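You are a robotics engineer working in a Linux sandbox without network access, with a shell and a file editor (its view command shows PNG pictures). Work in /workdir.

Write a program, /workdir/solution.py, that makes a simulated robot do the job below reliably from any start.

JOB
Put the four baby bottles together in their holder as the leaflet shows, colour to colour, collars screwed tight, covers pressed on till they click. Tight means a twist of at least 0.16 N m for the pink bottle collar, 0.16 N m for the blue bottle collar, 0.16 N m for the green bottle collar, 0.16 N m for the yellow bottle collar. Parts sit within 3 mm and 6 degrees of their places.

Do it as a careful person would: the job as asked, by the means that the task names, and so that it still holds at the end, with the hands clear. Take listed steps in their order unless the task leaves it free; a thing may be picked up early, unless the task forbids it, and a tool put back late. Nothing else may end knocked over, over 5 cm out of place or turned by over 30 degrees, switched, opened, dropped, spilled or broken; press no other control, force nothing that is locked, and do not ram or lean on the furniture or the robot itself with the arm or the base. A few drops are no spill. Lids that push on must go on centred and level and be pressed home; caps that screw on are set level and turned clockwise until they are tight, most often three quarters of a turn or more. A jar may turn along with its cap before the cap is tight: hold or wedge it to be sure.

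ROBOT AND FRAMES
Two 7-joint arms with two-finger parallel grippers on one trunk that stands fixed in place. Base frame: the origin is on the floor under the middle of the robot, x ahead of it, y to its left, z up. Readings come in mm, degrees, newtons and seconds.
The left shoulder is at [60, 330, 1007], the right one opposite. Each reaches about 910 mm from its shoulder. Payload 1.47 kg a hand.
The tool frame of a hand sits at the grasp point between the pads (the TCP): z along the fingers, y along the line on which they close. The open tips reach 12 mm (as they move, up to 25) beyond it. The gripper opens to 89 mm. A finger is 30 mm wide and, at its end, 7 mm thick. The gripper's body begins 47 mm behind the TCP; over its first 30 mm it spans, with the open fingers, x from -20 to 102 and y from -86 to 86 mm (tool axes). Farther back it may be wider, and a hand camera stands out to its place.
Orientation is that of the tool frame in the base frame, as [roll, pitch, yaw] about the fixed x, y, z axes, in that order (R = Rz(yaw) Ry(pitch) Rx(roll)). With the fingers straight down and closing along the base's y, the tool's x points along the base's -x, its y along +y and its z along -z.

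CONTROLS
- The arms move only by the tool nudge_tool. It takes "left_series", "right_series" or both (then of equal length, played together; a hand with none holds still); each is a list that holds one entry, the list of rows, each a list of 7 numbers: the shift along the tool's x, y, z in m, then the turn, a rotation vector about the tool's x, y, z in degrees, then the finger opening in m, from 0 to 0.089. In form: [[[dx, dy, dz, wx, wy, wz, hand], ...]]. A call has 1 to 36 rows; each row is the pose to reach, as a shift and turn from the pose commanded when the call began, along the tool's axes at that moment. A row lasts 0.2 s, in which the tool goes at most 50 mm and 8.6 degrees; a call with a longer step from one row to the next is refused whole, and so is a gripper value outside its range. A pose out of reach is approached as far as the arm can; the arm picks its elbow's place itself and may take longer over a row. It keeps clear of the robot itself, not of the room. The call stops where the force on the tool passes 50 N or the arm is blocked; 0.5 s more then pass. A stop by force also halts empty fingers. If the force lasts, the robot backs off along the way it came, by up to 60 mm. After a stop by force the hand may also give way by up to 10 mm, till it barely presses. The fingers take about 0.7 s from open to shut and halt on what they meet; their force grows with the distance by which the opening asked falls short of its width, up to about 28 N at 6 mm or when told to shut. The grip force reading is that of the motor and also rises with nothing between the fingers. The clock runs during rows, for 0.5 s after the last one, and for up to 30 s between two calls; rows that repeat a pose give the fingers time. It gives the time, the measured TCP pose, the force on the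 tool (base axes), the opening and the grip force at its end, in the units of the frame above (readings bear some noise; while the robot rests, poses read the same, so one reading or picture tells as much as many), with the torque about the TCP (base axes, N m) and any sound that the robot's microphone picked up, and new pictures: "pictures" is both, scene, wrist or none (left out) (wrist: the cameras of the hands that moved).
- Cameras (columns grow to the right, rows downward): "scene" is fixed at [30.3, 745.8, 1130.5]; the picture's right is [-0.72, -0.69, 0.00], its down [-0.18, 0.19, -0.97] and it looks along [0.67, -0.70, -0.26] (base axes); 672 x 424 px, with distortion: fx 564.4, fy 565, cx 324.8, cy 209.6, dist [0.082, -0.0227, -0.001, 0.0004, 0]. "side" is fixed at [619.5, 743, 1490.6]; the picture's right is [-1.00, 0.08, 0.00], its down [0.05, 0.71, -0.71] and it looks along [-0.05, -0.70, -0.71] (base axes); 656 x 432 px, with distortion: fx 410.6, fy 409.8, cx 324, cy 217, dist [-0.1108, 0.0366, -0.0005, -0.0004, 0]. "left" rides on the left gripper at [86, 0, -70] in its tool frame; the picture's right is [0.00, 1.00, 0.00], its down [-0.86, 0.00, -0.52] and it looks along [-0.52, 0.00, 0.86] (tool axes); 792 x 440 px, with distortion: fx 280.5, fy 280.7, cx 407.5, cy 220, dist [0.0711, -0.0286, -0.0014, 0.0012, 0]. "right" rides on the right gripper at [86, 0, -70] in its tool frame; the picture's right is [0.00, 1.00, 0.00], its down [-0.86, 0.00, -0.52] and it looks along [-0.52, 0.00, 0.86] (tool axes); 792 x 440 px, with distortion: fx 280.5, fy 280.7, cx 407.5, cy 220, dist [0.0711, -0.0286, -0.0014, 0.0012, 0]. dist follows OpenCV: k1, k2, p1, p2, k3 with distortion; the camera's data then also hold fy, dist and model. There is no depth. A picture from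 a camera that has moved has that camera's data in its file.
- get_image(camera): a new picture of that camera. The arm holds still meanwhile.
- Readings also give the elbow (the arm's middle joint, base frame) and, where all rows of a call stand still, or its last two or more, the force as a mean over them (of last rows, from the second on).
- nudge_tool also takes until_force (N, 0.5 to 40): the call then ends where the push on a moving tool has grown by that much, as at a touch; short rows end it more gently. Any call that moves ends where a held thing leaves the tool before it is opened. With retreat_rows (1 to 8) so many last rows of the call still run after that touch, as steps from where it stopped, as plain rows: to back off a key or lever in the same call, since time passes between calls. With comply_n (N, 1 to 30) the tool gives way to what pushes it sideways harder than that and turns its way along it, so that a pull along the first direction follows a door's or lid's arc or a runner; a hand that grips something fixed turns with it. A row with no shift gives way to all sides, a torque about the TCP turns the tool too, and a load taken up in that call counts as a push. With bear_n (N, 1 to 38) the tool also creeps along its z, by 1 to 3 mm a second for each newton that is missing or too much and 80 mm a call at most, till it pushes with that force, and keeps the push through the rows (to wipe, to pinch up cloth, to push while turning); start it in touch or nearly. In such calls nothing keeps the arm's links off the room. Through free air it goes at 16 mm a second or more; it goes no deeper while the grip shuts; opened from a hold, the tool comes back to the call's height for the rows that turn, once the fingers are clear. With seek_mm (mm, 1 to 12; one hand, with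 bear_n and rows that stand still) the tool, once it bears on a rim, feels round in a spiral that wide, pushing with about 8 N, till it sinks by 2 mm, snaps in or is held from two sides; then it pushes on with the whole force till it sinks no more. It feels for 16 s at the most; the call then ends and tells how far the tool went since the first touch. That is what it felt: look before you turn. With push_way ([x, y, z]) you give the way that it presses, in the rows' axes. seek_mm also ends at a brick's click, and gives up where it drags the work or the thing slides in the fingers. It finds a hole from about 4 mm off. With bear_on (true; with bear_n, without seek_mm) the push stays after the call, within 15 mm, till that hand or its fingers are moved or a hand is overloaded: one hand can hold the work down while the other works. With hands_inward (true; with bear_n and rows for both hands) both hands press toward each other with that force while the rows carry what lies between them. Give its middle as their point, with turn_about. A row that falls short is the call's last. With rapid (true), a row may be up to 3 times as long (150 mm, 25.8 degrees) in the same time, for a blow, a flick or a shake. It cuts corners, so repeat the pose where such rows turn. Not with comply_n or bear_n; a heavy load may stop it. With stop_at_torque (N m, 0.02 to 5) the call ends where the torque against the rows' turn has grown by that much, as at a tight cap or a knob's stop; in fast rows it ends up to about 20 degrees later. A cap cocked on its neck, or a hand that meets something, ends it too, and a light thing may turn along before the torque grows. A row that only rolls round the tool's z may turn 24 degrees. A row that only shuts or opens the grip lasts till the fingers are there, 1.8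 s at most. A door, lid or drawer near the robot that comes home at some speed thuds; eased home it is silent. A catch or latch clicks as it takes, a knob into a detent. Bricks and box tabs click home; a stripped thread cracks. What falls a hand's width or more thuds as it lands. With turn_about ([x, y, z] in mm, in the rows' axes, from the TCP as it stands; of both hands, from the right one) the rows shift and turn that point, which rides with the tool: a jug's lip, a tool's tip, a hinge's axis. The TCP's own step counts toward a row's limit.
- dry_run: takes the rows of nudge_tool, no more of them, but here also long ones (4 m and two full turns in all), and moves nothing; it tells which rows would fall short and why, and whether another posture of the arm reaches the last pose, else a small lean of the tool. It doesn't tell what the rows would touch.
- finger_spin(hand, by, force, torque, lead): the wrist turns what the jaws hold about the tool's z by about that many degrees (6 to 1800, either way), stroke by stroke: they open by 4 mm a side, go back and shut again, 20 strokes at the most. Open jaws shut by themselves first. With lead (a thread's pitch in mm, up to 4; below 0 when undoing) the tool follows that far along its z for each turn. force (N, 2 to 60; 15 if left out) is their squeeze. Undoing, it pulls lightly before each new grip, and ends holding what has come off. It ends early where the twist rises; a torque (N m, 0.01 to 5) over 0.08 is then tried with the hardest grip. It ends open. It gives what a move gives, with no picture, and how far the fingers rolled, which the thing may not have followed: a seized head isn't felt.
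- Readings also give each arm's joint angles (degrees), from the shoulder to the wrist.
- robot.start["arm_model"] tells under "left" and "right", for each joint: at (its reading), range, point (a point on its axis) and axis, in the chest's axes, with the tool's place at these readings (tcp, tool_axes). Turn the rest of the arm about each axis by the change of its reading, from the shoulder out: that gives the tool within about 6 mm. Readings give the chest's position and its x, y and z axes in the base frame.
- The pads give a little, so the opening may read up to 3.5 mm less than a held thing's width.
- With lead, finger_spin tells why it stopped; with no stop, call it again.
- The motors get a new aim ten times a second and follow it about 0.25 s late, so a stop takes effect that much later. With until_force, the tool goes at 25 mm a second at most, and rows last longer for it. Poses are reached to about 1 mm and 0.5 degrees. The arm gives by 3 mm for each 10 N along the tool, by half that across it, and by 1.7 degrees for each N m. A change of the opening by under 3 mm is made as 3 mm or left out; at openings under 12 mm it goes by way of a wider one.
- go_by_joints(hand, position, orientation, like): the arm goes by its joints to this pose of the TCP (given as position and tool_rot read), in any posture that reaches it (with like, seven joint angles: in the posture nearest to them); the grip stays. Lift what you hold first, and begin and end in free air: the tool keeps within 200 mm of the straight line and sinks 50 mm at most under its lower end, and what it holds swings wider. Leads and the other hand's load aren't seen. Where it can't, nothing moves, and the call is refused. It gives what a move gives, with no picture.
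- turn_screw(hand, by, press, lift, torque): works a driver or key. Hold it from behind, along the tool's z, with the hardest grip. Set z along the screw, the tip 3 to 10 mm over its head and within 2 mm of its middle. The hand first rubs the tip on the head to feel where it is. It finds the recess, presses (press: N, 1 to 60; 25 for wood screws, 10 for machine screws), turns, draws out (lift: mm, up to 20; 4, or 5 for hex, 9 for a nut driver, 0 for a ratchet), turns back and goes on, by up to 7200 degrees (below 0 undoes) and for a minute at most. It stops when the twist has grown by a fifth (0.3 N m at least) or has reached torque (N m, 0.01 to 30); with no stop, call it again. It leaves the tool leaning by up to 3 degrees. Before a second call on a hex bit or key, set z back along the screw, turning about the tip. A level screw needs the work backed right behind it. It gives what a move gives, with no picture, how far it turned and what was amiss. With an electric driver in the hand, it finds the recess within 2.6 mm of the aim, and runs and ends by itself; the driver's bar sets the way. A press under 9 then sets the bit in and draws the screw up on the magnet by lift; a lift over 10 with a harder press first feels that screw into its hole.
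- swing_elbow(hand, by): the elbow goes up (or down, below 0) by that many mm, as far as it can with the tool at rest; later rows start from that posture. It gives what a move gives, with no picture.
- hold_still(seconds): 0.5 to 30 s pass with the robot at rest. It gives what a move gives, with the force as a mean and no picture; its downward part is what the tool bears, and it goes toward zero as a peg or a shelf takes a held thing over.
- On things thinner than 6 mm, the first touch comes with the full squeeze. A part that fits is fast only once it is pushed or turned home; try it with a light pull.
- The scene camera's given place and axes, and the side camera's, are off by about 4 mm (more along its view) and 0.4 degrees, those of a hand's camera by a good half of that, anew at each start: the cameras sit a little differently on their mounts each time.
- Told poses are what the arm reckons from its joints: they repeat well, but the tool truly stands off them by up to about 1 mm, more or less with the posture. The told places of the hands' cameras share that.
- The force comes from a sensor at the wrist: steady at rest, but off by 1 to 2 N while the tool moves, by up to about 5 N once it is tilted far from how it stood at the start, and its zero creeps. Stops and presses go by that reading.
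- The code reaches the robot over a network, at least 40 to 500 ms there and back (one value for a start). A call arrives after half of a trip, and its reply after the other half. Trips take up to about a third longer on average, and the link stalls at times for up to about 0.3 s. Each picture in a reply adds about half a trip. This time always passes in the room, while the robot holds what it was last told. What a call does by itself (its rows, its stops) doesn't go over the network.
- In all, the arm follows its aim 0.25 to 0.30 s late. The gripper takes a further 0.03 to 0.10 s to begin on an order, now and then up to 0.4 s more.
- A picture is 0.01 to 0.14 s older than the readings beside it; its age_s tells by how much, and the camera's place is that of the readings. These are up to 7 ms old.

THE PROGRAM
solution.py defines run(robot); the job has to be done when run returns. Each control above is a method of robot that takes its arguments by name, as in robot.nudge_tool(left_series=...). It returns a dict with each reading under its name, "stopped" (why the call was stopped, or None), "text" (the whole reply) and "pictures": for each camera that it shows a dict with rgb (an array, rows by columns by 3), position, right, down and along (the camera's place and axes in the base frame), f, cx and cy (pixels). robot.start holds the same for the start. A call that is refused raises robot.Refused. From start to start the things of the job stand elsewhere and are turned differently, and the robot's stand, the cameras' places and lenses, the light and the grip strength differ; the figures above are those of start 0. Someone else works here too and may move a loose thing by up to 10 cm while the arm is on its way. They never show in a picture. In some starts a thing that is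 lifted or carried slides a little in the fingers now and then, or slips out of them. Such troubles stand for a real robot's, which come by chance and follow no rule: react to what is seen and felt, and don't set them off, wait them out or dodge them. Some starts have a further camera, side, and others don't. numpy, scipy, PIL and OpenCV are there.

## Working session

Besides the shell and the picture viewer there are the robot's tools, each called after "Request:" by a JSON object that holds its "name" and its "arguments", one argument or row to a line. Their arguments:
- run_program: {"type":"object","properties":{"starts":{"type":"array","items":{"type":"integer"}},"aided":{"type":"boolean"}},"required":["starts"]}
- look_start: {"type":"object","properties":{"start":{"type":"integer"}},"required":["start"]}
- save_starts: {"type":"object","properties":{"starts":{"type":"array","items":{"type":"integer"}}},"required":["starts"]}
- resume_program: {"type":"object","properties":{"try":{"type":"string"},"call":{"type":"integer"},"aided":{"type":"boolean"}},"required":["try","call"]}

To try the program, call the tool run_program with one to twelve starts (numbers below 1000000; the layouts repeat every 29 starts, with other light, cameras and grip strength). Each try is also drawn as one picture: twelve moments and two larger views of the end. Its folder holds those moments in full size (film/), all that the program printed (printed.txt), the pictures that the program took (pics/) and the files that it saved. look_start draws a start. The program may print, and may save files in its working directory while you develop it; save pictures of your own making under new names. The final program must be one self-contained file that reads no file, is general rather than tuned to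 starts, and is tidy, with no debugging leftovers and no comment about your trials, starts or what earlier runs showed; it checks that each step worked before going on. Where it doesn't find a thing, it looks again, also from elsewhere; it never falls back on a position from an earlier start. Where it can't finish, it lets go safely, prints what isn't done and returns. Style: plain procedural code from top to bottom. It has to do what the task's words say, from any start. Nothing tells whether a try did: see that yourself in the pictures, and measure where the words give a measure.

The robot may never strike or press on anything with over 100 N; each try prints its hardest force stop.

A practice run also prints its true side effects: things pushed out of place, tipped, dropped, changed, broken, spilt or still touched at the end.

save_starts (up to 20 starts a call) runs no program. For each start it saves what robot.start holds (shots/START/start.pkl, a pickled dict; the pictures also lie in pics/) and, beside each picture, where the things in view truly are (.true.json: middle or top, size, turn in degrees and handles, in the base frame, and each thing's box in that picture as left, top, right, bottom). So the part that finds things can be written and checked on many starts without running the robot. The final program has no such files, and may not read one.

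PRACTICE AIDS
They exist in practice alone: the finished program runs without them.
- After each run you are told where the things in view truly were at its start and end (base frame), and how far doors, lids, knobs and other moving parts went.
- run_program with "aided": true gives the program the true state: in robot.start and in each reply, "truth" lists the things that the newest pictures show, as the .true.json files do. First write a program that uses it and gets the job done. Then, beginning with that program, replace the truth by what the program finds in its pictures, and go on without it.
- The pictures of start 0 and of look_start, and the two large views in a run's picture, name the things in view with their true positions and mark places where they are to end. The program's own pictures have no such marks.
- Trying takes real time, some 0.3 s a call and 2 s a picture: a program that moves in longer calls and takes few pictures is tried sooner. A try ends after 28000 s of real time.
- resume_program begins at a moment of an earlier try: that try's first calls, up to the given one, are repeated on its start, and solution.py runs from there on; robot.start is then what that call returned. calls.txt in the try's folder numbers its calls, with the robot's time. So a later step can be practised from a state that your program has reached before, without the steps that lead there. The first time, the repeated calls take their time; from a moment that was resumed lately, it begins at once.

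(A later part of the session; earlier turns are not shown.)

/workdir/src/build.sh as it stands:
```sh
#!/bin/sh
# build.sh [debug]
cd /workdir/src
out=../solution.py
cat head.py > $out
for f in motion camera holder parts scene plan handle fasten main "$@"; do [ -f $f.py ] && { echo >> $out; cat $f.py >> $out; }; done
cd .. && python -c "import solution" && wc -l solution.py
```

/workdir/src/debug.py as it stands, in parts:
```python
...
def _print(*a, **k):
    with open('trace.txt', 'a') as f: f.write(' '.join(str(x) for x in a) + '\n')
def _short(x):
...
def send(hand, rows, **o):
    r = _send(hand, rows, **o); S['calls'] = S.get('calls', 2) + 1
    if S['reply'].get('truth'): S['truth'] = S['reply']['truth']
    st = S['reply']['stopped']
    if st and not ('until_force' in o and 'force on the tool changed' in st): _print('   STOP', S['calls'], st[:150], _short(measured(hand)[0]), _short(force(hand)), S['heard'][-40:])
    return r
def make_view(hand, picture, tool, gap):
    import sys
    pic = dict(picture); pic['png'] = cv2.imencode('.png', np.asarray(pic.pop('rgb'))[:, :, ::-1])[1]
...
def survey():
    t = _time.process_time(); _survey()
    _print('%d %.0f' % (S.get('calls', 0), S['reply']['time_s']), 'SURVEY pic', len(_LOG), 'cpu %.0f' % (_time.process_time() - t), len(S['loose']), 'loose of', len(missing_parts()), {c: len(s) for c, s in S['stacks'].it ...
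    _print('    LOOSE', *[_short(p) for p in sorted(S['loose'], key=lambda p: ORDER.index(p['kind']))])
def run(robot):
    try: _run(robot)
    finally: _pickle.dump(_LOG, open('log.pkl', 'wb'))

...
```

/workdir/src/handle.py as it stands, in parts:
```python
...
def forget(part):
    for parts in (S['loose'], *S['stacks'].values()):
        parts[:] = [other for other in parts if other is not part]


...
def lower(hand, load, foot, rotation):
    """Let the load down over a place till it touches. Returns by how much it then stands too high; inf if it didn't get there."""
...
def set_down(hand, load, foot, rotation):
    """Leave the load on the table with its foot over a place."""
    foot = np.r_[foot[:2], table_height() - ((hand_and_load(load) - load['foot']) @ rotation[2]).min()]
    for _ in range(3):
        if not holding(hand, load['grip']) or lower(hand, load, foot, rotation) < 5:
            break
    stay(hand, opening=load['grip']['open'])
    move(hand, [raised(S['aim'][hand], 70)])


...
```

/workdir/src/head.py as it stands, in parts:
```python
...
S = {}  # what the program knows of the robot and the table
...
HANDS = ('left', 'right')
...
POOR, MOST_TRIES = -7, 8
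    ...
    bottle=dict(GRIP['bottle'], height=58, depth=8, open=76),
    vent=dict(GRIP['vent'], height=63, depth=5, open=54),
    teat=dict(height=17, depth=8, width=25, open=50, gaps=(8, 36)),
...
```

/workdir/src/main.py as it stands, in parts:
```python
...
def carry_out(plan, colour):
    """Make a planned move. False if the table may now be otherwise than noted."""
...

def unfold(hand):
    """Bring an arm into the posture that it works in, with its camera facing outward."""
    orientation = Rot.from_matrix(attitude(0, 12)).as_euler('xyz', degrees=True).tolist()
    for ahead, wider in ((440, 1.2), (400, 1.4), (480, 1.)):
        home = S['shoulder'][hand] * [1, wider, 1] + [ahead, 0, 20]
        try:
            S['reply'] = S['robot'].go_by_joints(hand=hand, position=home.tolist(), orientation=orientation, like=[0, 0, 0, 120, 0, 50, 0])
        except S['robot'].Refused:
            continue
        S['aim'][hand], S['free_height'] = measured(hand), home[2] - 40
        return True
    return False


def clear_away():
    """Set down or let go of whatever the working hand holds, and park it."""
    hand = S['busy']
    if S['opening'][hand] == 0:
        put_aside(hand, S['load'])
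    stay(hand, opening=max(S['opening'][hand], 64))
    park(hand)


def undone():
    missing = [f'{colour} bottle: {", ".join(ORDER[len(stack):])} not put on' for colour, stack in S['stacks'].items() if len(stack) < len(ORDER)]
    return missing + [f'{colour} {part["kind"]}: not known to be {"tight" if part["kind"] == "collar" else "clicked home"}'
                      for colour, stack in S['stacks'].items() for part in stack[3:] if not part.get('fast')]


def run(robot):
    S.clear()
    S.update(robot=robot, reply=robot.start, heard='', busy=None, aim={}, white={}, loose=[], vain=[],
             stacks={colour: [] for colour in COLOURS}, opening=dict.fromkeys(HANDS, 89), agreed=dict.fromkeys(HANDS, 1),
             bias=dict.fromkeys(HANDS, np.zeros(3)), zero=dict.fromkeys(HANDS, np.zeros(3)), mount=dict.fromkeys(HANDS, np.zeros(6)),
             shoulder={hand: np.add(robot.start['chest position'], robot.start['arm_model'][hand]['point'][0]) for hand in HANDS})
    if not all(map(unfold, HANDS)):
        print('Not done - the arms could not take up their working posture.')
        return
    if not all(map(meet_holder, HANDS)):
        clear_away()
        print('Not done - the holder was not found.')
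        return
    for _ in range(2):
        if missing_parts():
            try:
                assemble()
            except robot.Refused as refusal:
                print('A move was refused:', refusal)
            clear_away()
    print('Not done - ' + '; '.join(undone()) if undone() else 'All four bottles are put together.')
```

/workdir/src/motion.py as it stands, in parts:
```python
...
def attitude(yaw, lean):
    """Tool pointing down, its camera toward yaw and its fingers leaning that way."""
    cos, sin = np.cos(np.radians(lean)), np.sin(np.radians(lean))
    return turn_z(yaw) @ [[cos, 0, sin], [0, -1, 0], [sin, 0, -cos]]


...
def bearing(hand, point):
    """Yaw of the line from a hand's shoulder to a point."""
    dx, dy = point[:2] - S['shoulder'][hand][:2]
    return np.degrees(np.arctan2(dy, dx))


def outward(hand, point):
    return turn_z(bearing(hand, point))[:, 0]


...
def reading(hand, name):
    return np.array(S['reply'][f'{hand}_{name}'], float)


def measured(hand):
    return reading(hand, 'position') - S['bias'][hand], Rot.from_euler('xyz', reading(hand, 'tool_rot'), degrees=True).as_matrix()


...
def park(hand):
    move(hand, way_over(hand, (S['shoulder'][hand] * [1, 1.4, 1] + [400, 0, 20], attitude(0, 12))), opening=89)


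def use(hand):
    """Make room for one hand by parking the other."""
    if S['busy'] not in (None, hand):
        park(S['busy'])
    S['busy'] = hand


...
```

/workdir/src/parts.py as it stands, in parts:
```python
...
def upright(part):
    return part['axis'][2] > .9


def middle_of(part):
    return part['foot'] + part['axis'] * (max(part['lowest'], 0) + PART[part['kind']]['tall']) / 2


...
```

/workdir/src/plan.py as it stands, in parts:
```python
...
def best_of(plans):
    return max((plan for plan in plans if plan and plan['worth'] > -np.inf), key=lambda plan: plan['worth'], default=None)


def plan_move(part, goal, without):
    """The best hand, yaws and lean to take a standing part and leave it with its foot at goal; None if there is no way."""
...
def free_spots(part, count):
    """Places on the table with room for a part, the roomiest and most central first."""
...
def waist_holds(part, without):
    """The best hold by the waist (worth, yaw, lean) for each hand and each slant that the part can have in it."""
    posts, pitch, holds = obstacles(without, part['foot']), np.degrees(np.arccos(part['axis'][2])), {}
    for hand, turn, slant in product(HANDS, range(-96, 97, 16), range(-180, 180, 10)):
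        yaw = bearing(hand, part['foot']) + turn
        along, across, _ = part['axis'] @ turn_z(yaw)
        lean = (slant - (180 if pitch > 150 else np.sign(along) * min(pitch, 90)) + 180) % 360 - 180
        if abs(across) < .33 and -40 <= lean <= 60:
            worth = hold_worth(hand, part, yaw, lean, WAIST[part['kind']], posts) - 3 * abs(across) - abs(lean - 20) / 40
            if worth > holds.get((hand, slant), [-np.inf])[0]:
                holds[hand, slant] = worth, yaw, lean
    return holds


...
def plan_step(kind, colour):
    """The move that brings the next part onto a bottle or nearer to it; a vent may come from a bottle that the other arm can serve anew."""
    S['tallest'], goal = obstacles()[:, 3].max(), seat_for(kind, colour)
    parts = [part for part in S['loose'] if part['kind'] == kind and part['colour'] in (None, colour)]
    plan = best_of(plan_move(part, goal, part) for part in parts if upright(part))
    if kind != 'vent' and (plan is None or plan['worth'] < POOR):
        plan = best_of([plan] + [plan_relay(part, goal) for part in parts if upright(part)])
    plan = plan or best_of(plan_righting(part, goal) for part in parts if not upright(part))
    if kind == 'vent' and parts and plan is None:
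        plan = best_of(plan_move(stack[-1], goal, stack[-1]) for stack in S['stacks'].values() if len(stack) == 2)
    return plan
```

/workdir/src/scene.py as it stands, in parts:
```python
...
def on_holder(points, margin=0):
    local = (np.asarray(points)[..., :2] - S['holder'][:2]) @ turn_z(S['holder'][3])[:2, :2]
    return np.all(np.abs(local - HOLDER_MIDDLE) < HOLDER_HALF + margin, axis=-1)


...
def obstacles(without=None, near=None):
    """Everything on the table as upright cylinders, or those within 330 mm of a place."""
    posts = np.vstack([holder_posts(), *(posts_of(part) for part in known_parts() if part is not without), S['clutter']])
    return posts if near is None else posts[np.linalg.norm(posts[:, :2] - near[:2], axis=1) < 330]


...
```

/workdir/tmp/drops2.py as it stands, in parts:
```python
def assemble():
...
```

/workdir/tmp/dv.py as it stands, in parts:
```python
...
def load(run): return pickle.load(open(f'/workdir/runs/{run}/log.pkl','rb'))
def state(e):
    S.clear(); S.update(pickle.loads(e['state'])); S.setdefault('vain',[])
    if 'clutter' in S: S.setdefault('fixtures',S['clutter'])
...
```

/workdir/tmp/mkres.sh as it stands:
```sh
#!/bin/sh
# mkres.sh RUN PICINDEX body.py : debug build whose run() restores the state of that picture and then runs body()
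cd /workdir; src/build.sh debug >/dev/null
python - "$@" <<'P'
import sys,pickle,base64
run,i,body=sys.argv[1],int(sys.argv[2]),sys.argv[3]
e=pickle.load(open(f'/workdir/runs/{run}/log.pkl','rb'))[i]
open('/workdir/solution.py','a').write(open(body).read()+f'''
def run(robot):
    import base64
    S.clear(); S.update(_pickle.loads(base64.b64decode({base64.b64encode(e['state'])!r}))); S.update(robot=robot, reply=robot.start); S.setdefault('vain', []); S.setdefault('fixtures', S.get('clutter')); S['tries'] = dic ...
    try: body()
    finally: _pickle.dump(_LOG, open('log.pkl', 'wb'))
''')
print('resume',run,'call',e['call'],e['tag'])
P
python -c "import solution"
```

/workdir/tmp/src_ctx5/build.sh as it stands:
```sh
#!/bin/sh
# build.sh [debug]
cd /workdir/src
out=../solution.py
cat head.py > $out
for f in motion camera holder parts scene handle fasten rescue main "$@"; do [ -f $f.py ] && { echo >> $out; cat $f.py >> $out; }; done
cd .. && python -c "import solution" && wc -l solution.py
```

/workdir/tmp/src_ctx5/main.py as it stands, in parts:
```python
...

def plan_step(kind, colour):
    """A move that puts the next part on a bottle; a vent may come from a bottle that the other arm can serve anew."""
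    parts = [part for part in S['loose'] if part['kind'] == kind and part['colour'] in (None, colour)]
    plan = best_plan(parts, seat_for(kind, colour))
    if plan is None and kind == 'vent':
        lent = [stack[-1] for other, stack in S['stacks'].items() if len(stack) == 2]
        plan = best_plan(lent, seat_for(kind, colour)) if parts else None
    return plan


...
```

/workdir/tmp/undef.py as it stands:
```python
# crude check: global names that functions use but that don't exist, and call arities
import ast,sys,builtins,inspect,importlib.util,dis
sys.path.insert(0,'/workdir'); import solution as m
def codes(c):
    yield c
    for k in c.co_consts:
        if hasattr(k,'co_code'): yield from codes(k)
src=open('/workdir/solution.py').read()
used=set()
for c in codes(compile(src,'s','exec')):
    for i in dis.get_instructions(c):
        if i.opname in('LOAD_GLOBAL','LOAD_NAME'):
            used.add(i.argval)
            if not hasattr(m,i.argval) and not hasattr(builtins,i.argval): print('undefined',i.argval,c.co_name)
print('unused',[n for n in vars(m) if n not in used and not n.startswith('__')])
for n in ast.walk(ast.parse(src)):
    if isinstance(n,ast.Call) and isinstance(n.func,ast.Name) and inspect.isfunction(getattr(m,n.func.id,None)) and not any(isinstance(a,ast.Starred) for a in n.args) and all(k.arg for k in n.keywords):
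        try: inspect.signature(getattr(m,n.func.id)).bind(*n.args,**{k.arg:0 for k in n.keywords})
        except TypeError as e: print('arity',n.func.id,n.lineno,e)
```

```bash
cd /workdir && python - <<'EOF'
def sub(f, a, b):
    p=f'/workdir/src/{f}.py'; s=open(p).read(); assert s.count(a)==1,(p,a,s.count(a)); open(p,'w').write(s.replace(a,b))
s=open('/workdir/src/main.py').read()
a=s.index('def unfold'); b=s.index('def clear_away')
open('/workdir/src/main.py','w').write(s[:a]+s[b:])
sub('main', "    if not all(map(unfold, HANDS)):", "    S['free_height'] = S['shoulder']['left'][2] - 20\n    if not all(map(unfold, HANDS)):")
sub('motion', '''def use(hand):
    """Make room for one hand by parking the other."""
    if S['busy'] not in (None, hand):
        park(S['busy'])
    S['busy'] = hand
''', '''def unfold(hand):
    """Bring an arm into the posture that it works in: elbow up, camera facing outward. False if it can't get there."""
    orientation = Rot.from_matrix(attitude(0, 12)).as_euler('xyz', degrees=True).tolist()
    for ahead, wider in ((440, 1.2), (400, 1.4), (480, 1.)):
        home = S['shoulder'][hand] * [1, wider, 1] + [ahead, 0, 20]
        try:
            S['reply'] = S['robot'].go_by_joints(hand=hand, position=home.tolist(), orientation=orientation, like=[0, 0, 0, 120, 0, 50, 0])
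        except S['robot'].Refused:
            continue
        S['aim'][hand], S['agreed'][hand] = measured(hand), 1
        return True
    return False


def use(hand):
    """Make room for one hand by parking the other, and unwind its arm if the joints are wandering toward their ends."""
    if S['busy'] not in (None, hand):
        park(S['busy'])
    S['busy'] = hand
    joints = reading(hand, 'joint angles')
    if np.abs(joints[[0, 2]]).max() > (110 if joints[1] > 0 else 45) or abs(joints[4]) > 115:
        park(hand)
        unfold(hand)
''')
sub('handle', "lower(hand, load, foot, rotation) < 5:", "lower(hand, load, foot, rotation) < 8:")
sub('plan', '''    posts, pitch, holds = obstacles(without, part['foot']), np.degrees(np.arccos(part['axis'][2])), {}
    for hand, turn, slant in product(HANDS, range(-96, 97, 16), range(-180, 180, 10)):
        yaw = bearing(hand, part['foot']) + turn
''', '''    posts, holds = obstacles(without, part['foot']), {}
    pitch, heading = np.degrees([np.arccos(part['axis'][2]), np.arctan2(part['axis'][1], part['axis'][0])])
    for hand, turn, slant in product(HANDS, range(-90, 91, 15), range(-180, 180, 10)):
        yaw = heading + 15 * round((bearing(hand, part['foot']) - heading) / 15) + turn
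''')
sub('plan', '''def plan_step(kind, colour):''', '''def plan_clearing(part):
    """As a last resort, a move that takes the nearest standing neighbour away from a part."""
    def distance(place):
        return np.linalg.norm((place - middle_of(part))[:2])

    for other in sorted(S['loose'], key=lambda other: distance(other['foot'])):
        if other is not part and other['kind'] != 'vent' and upright(other) and distance(other['foot']) < 110:
            plan = best_of(plan_move(other, spot, other) for spot in free_spots(other, 12) if distance(spot) > 160)
            if plan:
                return dict(plan, worth=plan['worth'] + 5 * POOR)
    return None


def plan_step(kind, colour):''')
sub('plan', '''if len(stack) == 2)
    return plan
''', '''if len(stack) == 2)
    return plan or best_of(map(plan_clearing, parts))
''')
sub('debug', "    st = S['reply']['stopped']\n", "    st = S['reply']['stopped']\n    for l in S['reply']['text'].split('\\n'):\n        if 'out of reach' in l: _print('   SHORT', S['calls'], l[:200], reading(hand, 'joint angles').round().tolist())\n")
sub('debug', "def run(robot):\n    try:", "_unfold = unfold\ndef unfold(hand):\n    j = reading(hand, 'joint angles').round().tolist(); r = _unfold(hand); S['calls'] = S.get('calls', 0) + 1\n    _print('   unfold', S['calls'], hand, r, j)\n    return r\ndef run(robot):\n    try:")
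EOF
src/build.sh && python tmp/undef.py
cat > tmp/r5.py <<'EOF'
exec(open('/workdir/tmp/dv.py').read())
exec(open('/workdir/src/debug.py').read().split('def _trace')[0])
for run,i,kind,col in (('029_start59',50,'vent','green'),('029_start60',60,'vent','green'),('026_start44',84,'cover','pink')):
    L=load(run); state(L[i]); 
    for k in range(6):
        t=time.process_time(); pl=plan_step(kind,col) if kind!='vent' else None
        if kind=='vent':
            S['loose']=[p for p in S['loose'] if p['kind']!='vent' or not upright(p)]; pl=plan_step(kind,col)
        print(run,'%.0fs'%(time.process_time()-t),_short(pl))
        if not pl or on_holder(pl['goal']): break
        p=pl['part']; forget(p)
        d=pl['leave'][1]-pl['take'][1]; R=attitude(*pl['leave'])@attitude(*pl['take']).T
        S['loose'].append(dict(p,foot=pl['goal'],axis=R@p['axis']))
EOF
python tmp/r5.py
```

```text
1395 solution.py
unused ['run']
029_start59 3s plan left collar/pi(567.4 69.1 740.5) f1.22 (550.4 304.7 740.5) w-37.7 take -57/14 leave -3/14
029_start59 2s plan right teat/(646.4 -12.0 740.5) f0.96 (720.4 -105.3 740.5) w-37.0 take 28/14 leave 19/14
029_start59 3s plan right collar/gr(575.9 -19.8 740.5) f1.17 (550.4 -295.3 740.5) w-38.1 take 61/14 leave 4/14
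029_start59 3s plan right vent/(642.8 38.9 744.4)ax(-9.6 -1.4 2.2) f0.88 (540.4 16.1 744.4) w-5.6 take 8/17 leave 90/17
029_start59 0s plan left vent/(540.4 16.1 744.4)ax(-0.0 -9.7 2.2) f0.88 (751.0 65.1 785.5) w-3.5 take -90/-17 leave -15/60
029_start60 3s plan left teat/(678.5 -64.0 740.6) f0.97 (540.8 306.4 740.6) w-38.7 take -17/16 leave -3/16
029_start60 2s plan left vent/(645.9 -9.9 744.5)ax(-1.0 -9.7 2.2) f1.03 (610.1 169.6 744.5) w-6.1 take -96/23 leave -60/23
029_start60 0s plan left vent/(610.1 169.6 744.5)ax(4.9 -8.4 2.2) f1.03 (751.6 68.0 785.6) w-3.2 take -60/-17 leave -15/60
026_start44 2s plan right cover/pi(724.0 -97.1 740.6) f0.96 (620.5 4.4 740.6) w-6.1 take 79/18 leave 31/18
026_start44 0s plan left cover/pi(620.5 4.4 740.6) f0.96 (751.1 222.2 852.6) w-2.1 take -30/14 leave -9/14
```

```bash
cd /workdir && sed -i "s/vent=dict(GRIP\['vent'\], height=63, depth=5, open=54)/vent=dict(GRIP['vent'], height=65, depth=4, open=52)/" src/head.py && cat > tmp/b3.py <<'EOF'

def body():
    for _ in range(7):
        survey()
        if len(S['stacks']['green']) > 1: break
        S['loose'] = [p for p in S['loose'] if p['kind'] != 'vent' or not upright(p)]
        plan = plan_step('vent', 'green')
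        if not plan or carry_out(plan, 'green'): break
    clear_away()
EOF
tmp/mkres.sh 029_start60 59 tmp/b3.py
```

```text
resume 029_start60 call 109 look_at/survey
```

Request:
{"name": "resume_program", "arguments": {
  "try": "029_start60",
  "call": 109,
  "aided": true
}}

```text
start 60: the program ran to its end; ended at 572 s after 43 calls; force stops 0; side effects: none; picture: runs/033_start60/film.png
truly, at the start (base frame, mm): pink baby bottle middle [709.0, 316.0, 789.0], turned -71.0 degrees; vent tube middle [717.0, -166.0, 784.0], turned -79.0 degrees; bottle teat middle [637.0, 260.0, 760.0], turned -75.0 degrees; blue baby bottle middle [600.0, 412.0, 789.0], turned -88.0 degrees; vent tube middle [729.0, -231.0, 784.0], turned -79.0 degrees; bottle teat middle [636.0, 196.0, 760.0], turned -112.0 degrees; green baby bottle middle [566.0, 325.0, 789.0], turned -79.0 degrees; vent tube middle [781.0, -154.0, 784.0], turned -79.0 degrees; bottle teat middle [648.0, 45.0, 760.0], turned -79.0 degrees; yellow baby bottle middle [696.0, 397.0, 789.0], turned -76.0 degrees; vent tube middle [794.0, -218.0, 784.0], turned -79.0 degrees; bottle teat middle [676.0, -66.0, 760.0], turned -108.0 degrees; pink bottle collar middle [553.0, 69.0, 752.0], turned -83.0 degrees; pink teat cover middle [645.0, -129.0, 762.0], turned -90.0 degrees; blue bottle collar middle [565.0, 215.0, 752.0], turned -76.0 degrees; blue teat cover middle [564.0, -99.0, 762.0], turned -89.0 degrees
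truly, at the end (base frame, mm): pink baby bottle middle [709.0, 316.0, 789.0], turned -71.0 degrees; vent tube middle [717.0, -166.0, 784.0], turned -79.0 degrees; bottle teat middle [637.0, 260.0, 760.0], turned -75.0 degrees; blue baby bottle middle [600.0, 412.0, 789.0], turned -88.0 degrees; vent tube middle [729.0, -231.0, 784.0], turned -79.0 degrees; bottle teat middle [636.0, 196.0, 760.0], turned -112.0 degrees; green baby bottle middle [752.0, 66.0, 794.0], turned -109.0 degrees; vent tube middle [753.0, 66.0, 819.0], turned 132.0 degrees; bottle teat middle [648.0, 45.0, 760.0], turned -79.0 degrees; yellow baby bottle middle [696.0, 397.0, 789.0], turned -76.0 degrees; vent tube middle [794.0, -218.0, 784.0], turned -79.0 degrees; bottle teat middle [679.0, -66.0, 760.0], turned -108.0 degrees; pink bottle collar middle [553.0, 69.0, 752.0], turned -83.0 degrees; pink teat cover middle [645.0, -129.0, 762.0], turned -90.0 degrees; blue bottle collar middle [565.0, 215.0, 752.0], turned -76.0 degrees; blue teat cover middle [564.0, -99.0, 762.0], turned -89.0 degrees
```

```bash
cd /workdir; cat > tmp/tr.sh <<'EOF'
#!/bin/sh
grep -v "LOOSE\|neighbours_in_place -> True\|feel_holder" /workdir/runs/$1/trace.txt | sed "s/ holder (.*//; s/'//g" | cut -c1-${2:-190}
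EOF
chmod +x tmp/tr.sh; tmp/tr.sh $(ls runs | tail -1)
```

```text
   unfold 116 right True [48.0, -40.0, -55.0, 128.0, -34.0, 67.0, 8.0]
120 433 SURVEY pic 8 cpu 71 19 loose of 19 {pink: 0, blue: 0, green: 1, yellow: 0}
120 433 plan_step vent green -> plan right vent/(645.6 -10.0 744.5)ax(-1.0 -9.7 2.2) f1.02 (609.1 171.2 744.5) w-10.0 take 69/27 leave 105/27 
125 472 take -> vent/(48.9 -0.0 62.5)ax(-7.6 0.0 -6.5) f0.97 gap 34.8 F(-0.20 -0.20 0.20) T(7.4 -1.3 0.8) t77 
127 478 lower -> -0.27 gap 34.8 F(-0.2 -0.2 0.6) 
129 480 set_down (609.1 171.2 744.5) -> None 
138 508 SURVEY pic 18 cpu 67 19 loose of 19 {pink: 0, blue: 0, green: 1, yellow: 0}
138 508 plan_step vent green -> plan left vent/(593.9 166.8 744.5)ax(4.9 -8.4 2.2) f0.91 (751.6 68.0 785.6) w-3.2 take -60/-17 leave -15/60 
   unfold 140 left True [37.0, -32.0, -48.0, 129.0, -24.0, 63.0, 1.0]
145 554 take -> vent/(-56.6 0.0 53.5)ax(8.7 0.0 -5.0) f1.23 gap 34.5 F(0.10 0.00 0.00) T(1.1 0.5 1.0) t77 
146 558 bring_near -> vent/(-56.9 0.0 54.6)ax(8.7 -0.0 -5.0) f1.09 gap 34.5 F(0.00 0.00 0.00) T(0.4 1.9 -0.7) t1 
148 564 lower -> -0.96 gap 34.5 F(0.00 0.00 0.40) 
148 564 seat_load -> True gap 34.5 F(0.00 0.00 0.40) 
150 566 let_go -> vent/(751.9 68.2 785.6) f0.97 T(-1.1 2.2 0.1) t0 
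150 566 put_on -> True 
```

```bash
cd /workdir && cat > tmp/b4.py <<'EOF'

def body():
    assemble(); clear_away(); print(undone())
EOF
tmp/mkres.sh 026_start44 83 tmp/b4.py
```

```text
resume 026_start44 call 554 let_go/g
```

Request:
{"name": "resume_program", "arguments": {
  "try": "026_start44",
  "call": 554,
  "aided": true
}}

```text
start 44: the program ran to its end; ended at 1501 s after 118 calls; force stops 0; side effects: none; picture: runs/034_start44/film.png
truly, at the start (base frame, mm): pink baby bottle middle [711.0, 309.0, 789.0], turned -63.0 degrees; vent tube middle [753.0, -166.0, 784.0], turned -103.0 degrees; bottle teat middle [666.0, 226.0, 760.0], turned -114.0 degrees; blue baby bottle middle [602.0, 401.0, 789.0], turned -75.0 degrees; vent tube middle [738.0, -230.0, 784.0], turned -103.0 degrees; bottle teat middle [656.0, 147.0, 760.0], turned -63.0 degrees; green baby bottle middle [620.0, 322.0, 789.0], turned -79.0 degrees; vent tube middle [817.0, -180.0, 784.0], turned -103.0 degrees; bottle teat middle [653.0, 43.0, 760.0], turned -80.0 degrees; yellow baby bottle middle [809.0, 392.0, 789.0], turned -97.0 degrees; vent tube middle [803.0, -245.0, 784.0], turned -103.0 degrees; bottle teat middle [667.0, -23.0, 760.0], turned -69.0 degrees; pink bottle collar middle [583.0, 71.0, 752.0], turned -105.0 degrees; pink teat cover middle [725.0, -97.0, 762.0], turned -95.0 degrees; blue bottle collar middle [571.0, 236.0, 752.0], turned -77.0 degrees; blue teat cover middle [645.0, -122.0, 762.0], turned -124.0 degrees
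truly, at the end (base frame, mm): pink baby bottle middle [751.0, 222.0, 794.0], turned -176.0 degrees; vent tube middle [751.0, 222.0, 818.0], turned -169.0 degrees; bottle teat middle [752.0, 222.0, 868.0], turned 155.0 degrees; blue baby bottle middle [751.0, 144.0, 794.0], turned -29.0 degrees; vent tube middle [751.0, 67.0, 818.0], turned 172.0 degrees; bottle teat middle [752.0, 144.0, 868.0], turned 18.0 degrees; green baby bottle middle [752.0, 67.0, 794.0], turned 155.0 degrees; vent tube middle [752.0, 144.0, 818.0], turned 5.0 degrees; bottle teat middle [751.0, 67.0, 868.0], turned 176.0 degrees; yellow baby bottle middle [751.0, -12.0, 794.0], turned 132.0 degrees; vent tube middle [751.0, -12.0, 818.0], turned 175.0 degrees; bottle teat middle [750.0, -12.0, 868.0], turned -169.0 degrees; pink bottle collar middle [751.0, 222.0, 845.0], turned -64.0 degrees; pink teat cover middle [751.0, 222.0, 873.0], turned -120.0 degrees; blue bottle collar middle [751.0, 144.0, 845.0], turned 113.0 degrees; blue teat cover middle [751.0, 144.0, 873.0], turned -100.0 degrees
[]
```

```bash
cd /workdir; tmp/tr.sh $(ls runs | tail -1); tmp/mkres.sh 026_start50 109 tmp/b4.py
```

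```text
   unfold 561 right True [36.0, -31.0, -47.0, 129.0, -23.0, 62.0, 0.0]
565 1210 SURVEY pic 8 cpu 5 4 loose of 4 {pink: 4, blue: 4, green: 4, yellow: 4}
   STOP 571 stopped in row 1 (left hand): the held thing left the tool; the commanded pose is now the measured one (754.8 144.8 885.2) (-0.1 0.6 0.4) 
572 1230 stroke (751.4 143.0 834.9) -> () gap 55.9 F(0.00 0.30 -0.30) 
      tw 0.34 gap 41.1 F(-9.1 4.1 30.3) B123/z794/t0 C-93/z845/t0
      tw 0.34 gap 41.1 F(-8.1 4.2 30.8) B102/z794/t1 C-115/z845/t1
      tw 0.18 gap 41.1 F(-7.1 4.4 32.5) B80/z794/t0 C-137/z845/t0
      tw 0.22 gap 41.1 F(-4.3 2.8 30.2) B59/z794/t0 C-159/z845/t0
583 1250 stroke (751.4 143.0 832.0) -> (0.34 0.34 0.18 0.22) gap 55.6 F(-0.50 -0.20 0.10) 
      tw 0.30 gap 41.6 F(-7.8 5.1 30.4) B37/z794/t0 C179/z845/t0
      tw 0.25 gap 41.6 F(-8.2 5.0 31.5) B-7/z794/t0 C135/z845/t0
      tw 0.23 gap 41.6 F(-4.3 3.6 30.6) B-28/z794/t0 C113/z845/t0
594 1270 stroke (751.4 143.0 832.3) -> (0.30 0.07 0.25 0.23) gap 55.6 F(-0.30 0.10 0.00) 
596 1273 let_go -> collar/bl(750.9 144.0 833.1) f0.86 T(-0.13 0.04 0.10) t0 
596 1273 screw_tight -> True 
596 1273 plan_step cover pink -> plan right cover/pi(724.0 -97.0 740.6) f0.90 (620.5 4.4 740.6) w-6.1 take 79/18 leave 31/18 
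602 1290 take -> cover/pi(-7.7 0.0 33.4)ax(3.1 -0.0 -9.5) f1.04 gap 42.4 F(0.6 0.2 2.5) T(-0.7 -1.1 0.1) t0 
604 1295 lower -> 0.05 gap 42.4 F(0.30 0.40 0.40) 
606 1298 set_down (620.5 4.4 740.6) -> None 
   unfold 613 left True [-66.0, -26.0, 39.0, 129.0, 25.0, 63.0, -38.0]
617 1328 SURVEY pic 19 cpu 65 4 loose of 4 {pink: 4, blue: 4, green: 4, yellow: 4}
617 1328 plan_step cover blue -> plan left cover/bl(643.7 -121.8 740.6) f1.02 (750.9 144.0 852.6) w-2.2 take -38/14 leave -15/14 
622 1369 take -> cover/bl(-7.6 0.0 32.0)ax(2.4 -0.0 -9.7) f1.01 gap 42.4 F(-0.30 0.10 -0.20) T(-1.1 0.2 0.1) t0 
623 1376 bring_near -> cover/bl(-7.6 0.0 32.0)ax(2.4 -0.0 -9.7) f0.81 gap 42.4 F(0.00 0.00 0.00) T(-0.6 -0.7 0.1) t0 
625 1380 lower -> -0.60 gap 48.1 F(0.5 -0.3 0.9) 
625 1380 seat_load -> True gap 48.1 F(0.5 -0.3 0.9) 
628 1388 press [20, 27] -> True gap 48.1 F(0.4 -0.4 2.2) heard: snap
630 1391 let_go -> cover/bl(751.0 143.7 852.6) f0.79 T(-0.0 -0.3 2.1) t0 
630 1391 put_on -> True 
630 1391 plan_step cover green -> plan left cover/gr(553.4 -139.6 740.6) f1.06 (751.6 66.6 852.6) w-2.2 take -44/14 leave -21/14 
635 1403 take -> cover/gr(-7.5 -0.0 32.1)ax(2.4 0.0 -9.7) f1.10 gap 42.9 F(-0.10 0.00 0.30) 
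636 1409 bring_near -> cover/gr(-7.5 0.0 32.9)ax(2.4 -0.0 -9.7) f0.76 gap 42.9 F(0.00 0.00 0.00) 
638 1414 lower -> -1.05 gap 48.1 F(-0.30 0.00 0.50) 
638 1414 seat_load -> True gap 48.1 F(-0.30 0.00 0.50) 
641 1421 press [20, 27] -> True gap 48.1 F(0.2 -0.6 2.3) heard: snap
643 1424 let_go -> cover/gr(751.2 66.5 852.6) f0.81 
643 1424 put_on -> True 
643 1424 plan_step cover yellow -> plan right cover/ye(624.3 -234.5 740.6) f1.06 (750.2 -12.5 852.6) w-2.8 take 10/18 leave 25/18 
649 1440 take -> cover/ye(-8.6 0.0 33.4)ax(3.1 -0.0 -9.5) f1.06 gap 42.4 F(0.40 -0.10 0.00) 
650 1445 bring_near -> cover/ye(-8.8 -0.0 33.2)ax(3.1 0.0 -9.5) f0.89 gap 42.4 F(0.00 0.00 0.00) 
652 1450 lower -> -0.51 gap 48.1 F(-0.4 0.2 0.9) 
652 1450 seat_load -> True gap 48.1 F(-0.4 0.2 0.9) 
654 1455 press [20, 27] -> True gap 48.1 F(0.5 0.0 2.2) heard: snap
656 1458 let_go -> cover/ye(750.4 -12.6 852.6) f0.89 
656 1458 put_on -> True 
656 1458 plan_step cover pink -> plan left cover/pi(620.2 4.2 740.6) f1.08 (751.1 222.2 852.6) w-2.4 take -30/14 leave -9/14 
662 1475 take -> cover/pi(-7.4 0.0 32.5)ax(2.4 -0.0 -9.7) f1.11 gap 42.4 F(0.4 -0.2 2.1) T(-0.58 0.44 0.10) t0 
663 1480 bring_near -> cover/pi(-7.1 0.0 33.1)ax(2.4 0.0 -9.7) f0.84 gap 42.4 F(0.00 0.00 0.00) T(-0.6 -0.7 0.1) t0 
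665 1486 lower -> -0.84 gap 47.6 F(-0.4 0.2 1.0) 
665 1486 seat_load -> True gap 47.6 F(-0.4 0.2 1.0) 
668 1493 press [20, 27] -> True gap 47.6 F(-0.2 0.3 2.6) heard: snap
670 1496 let_go -> cover/pi(751.1 221.5 852.6) f0.87 T(0.1 -0.5 2.1) t0 
670 1496 put_on -> True 
resume 026_start50 call 630 let_go/g
```

```bash
cd /workdir; src/build.sh debug && python tmp/undef.py
```

```text
1475 solution.py
unused []
```

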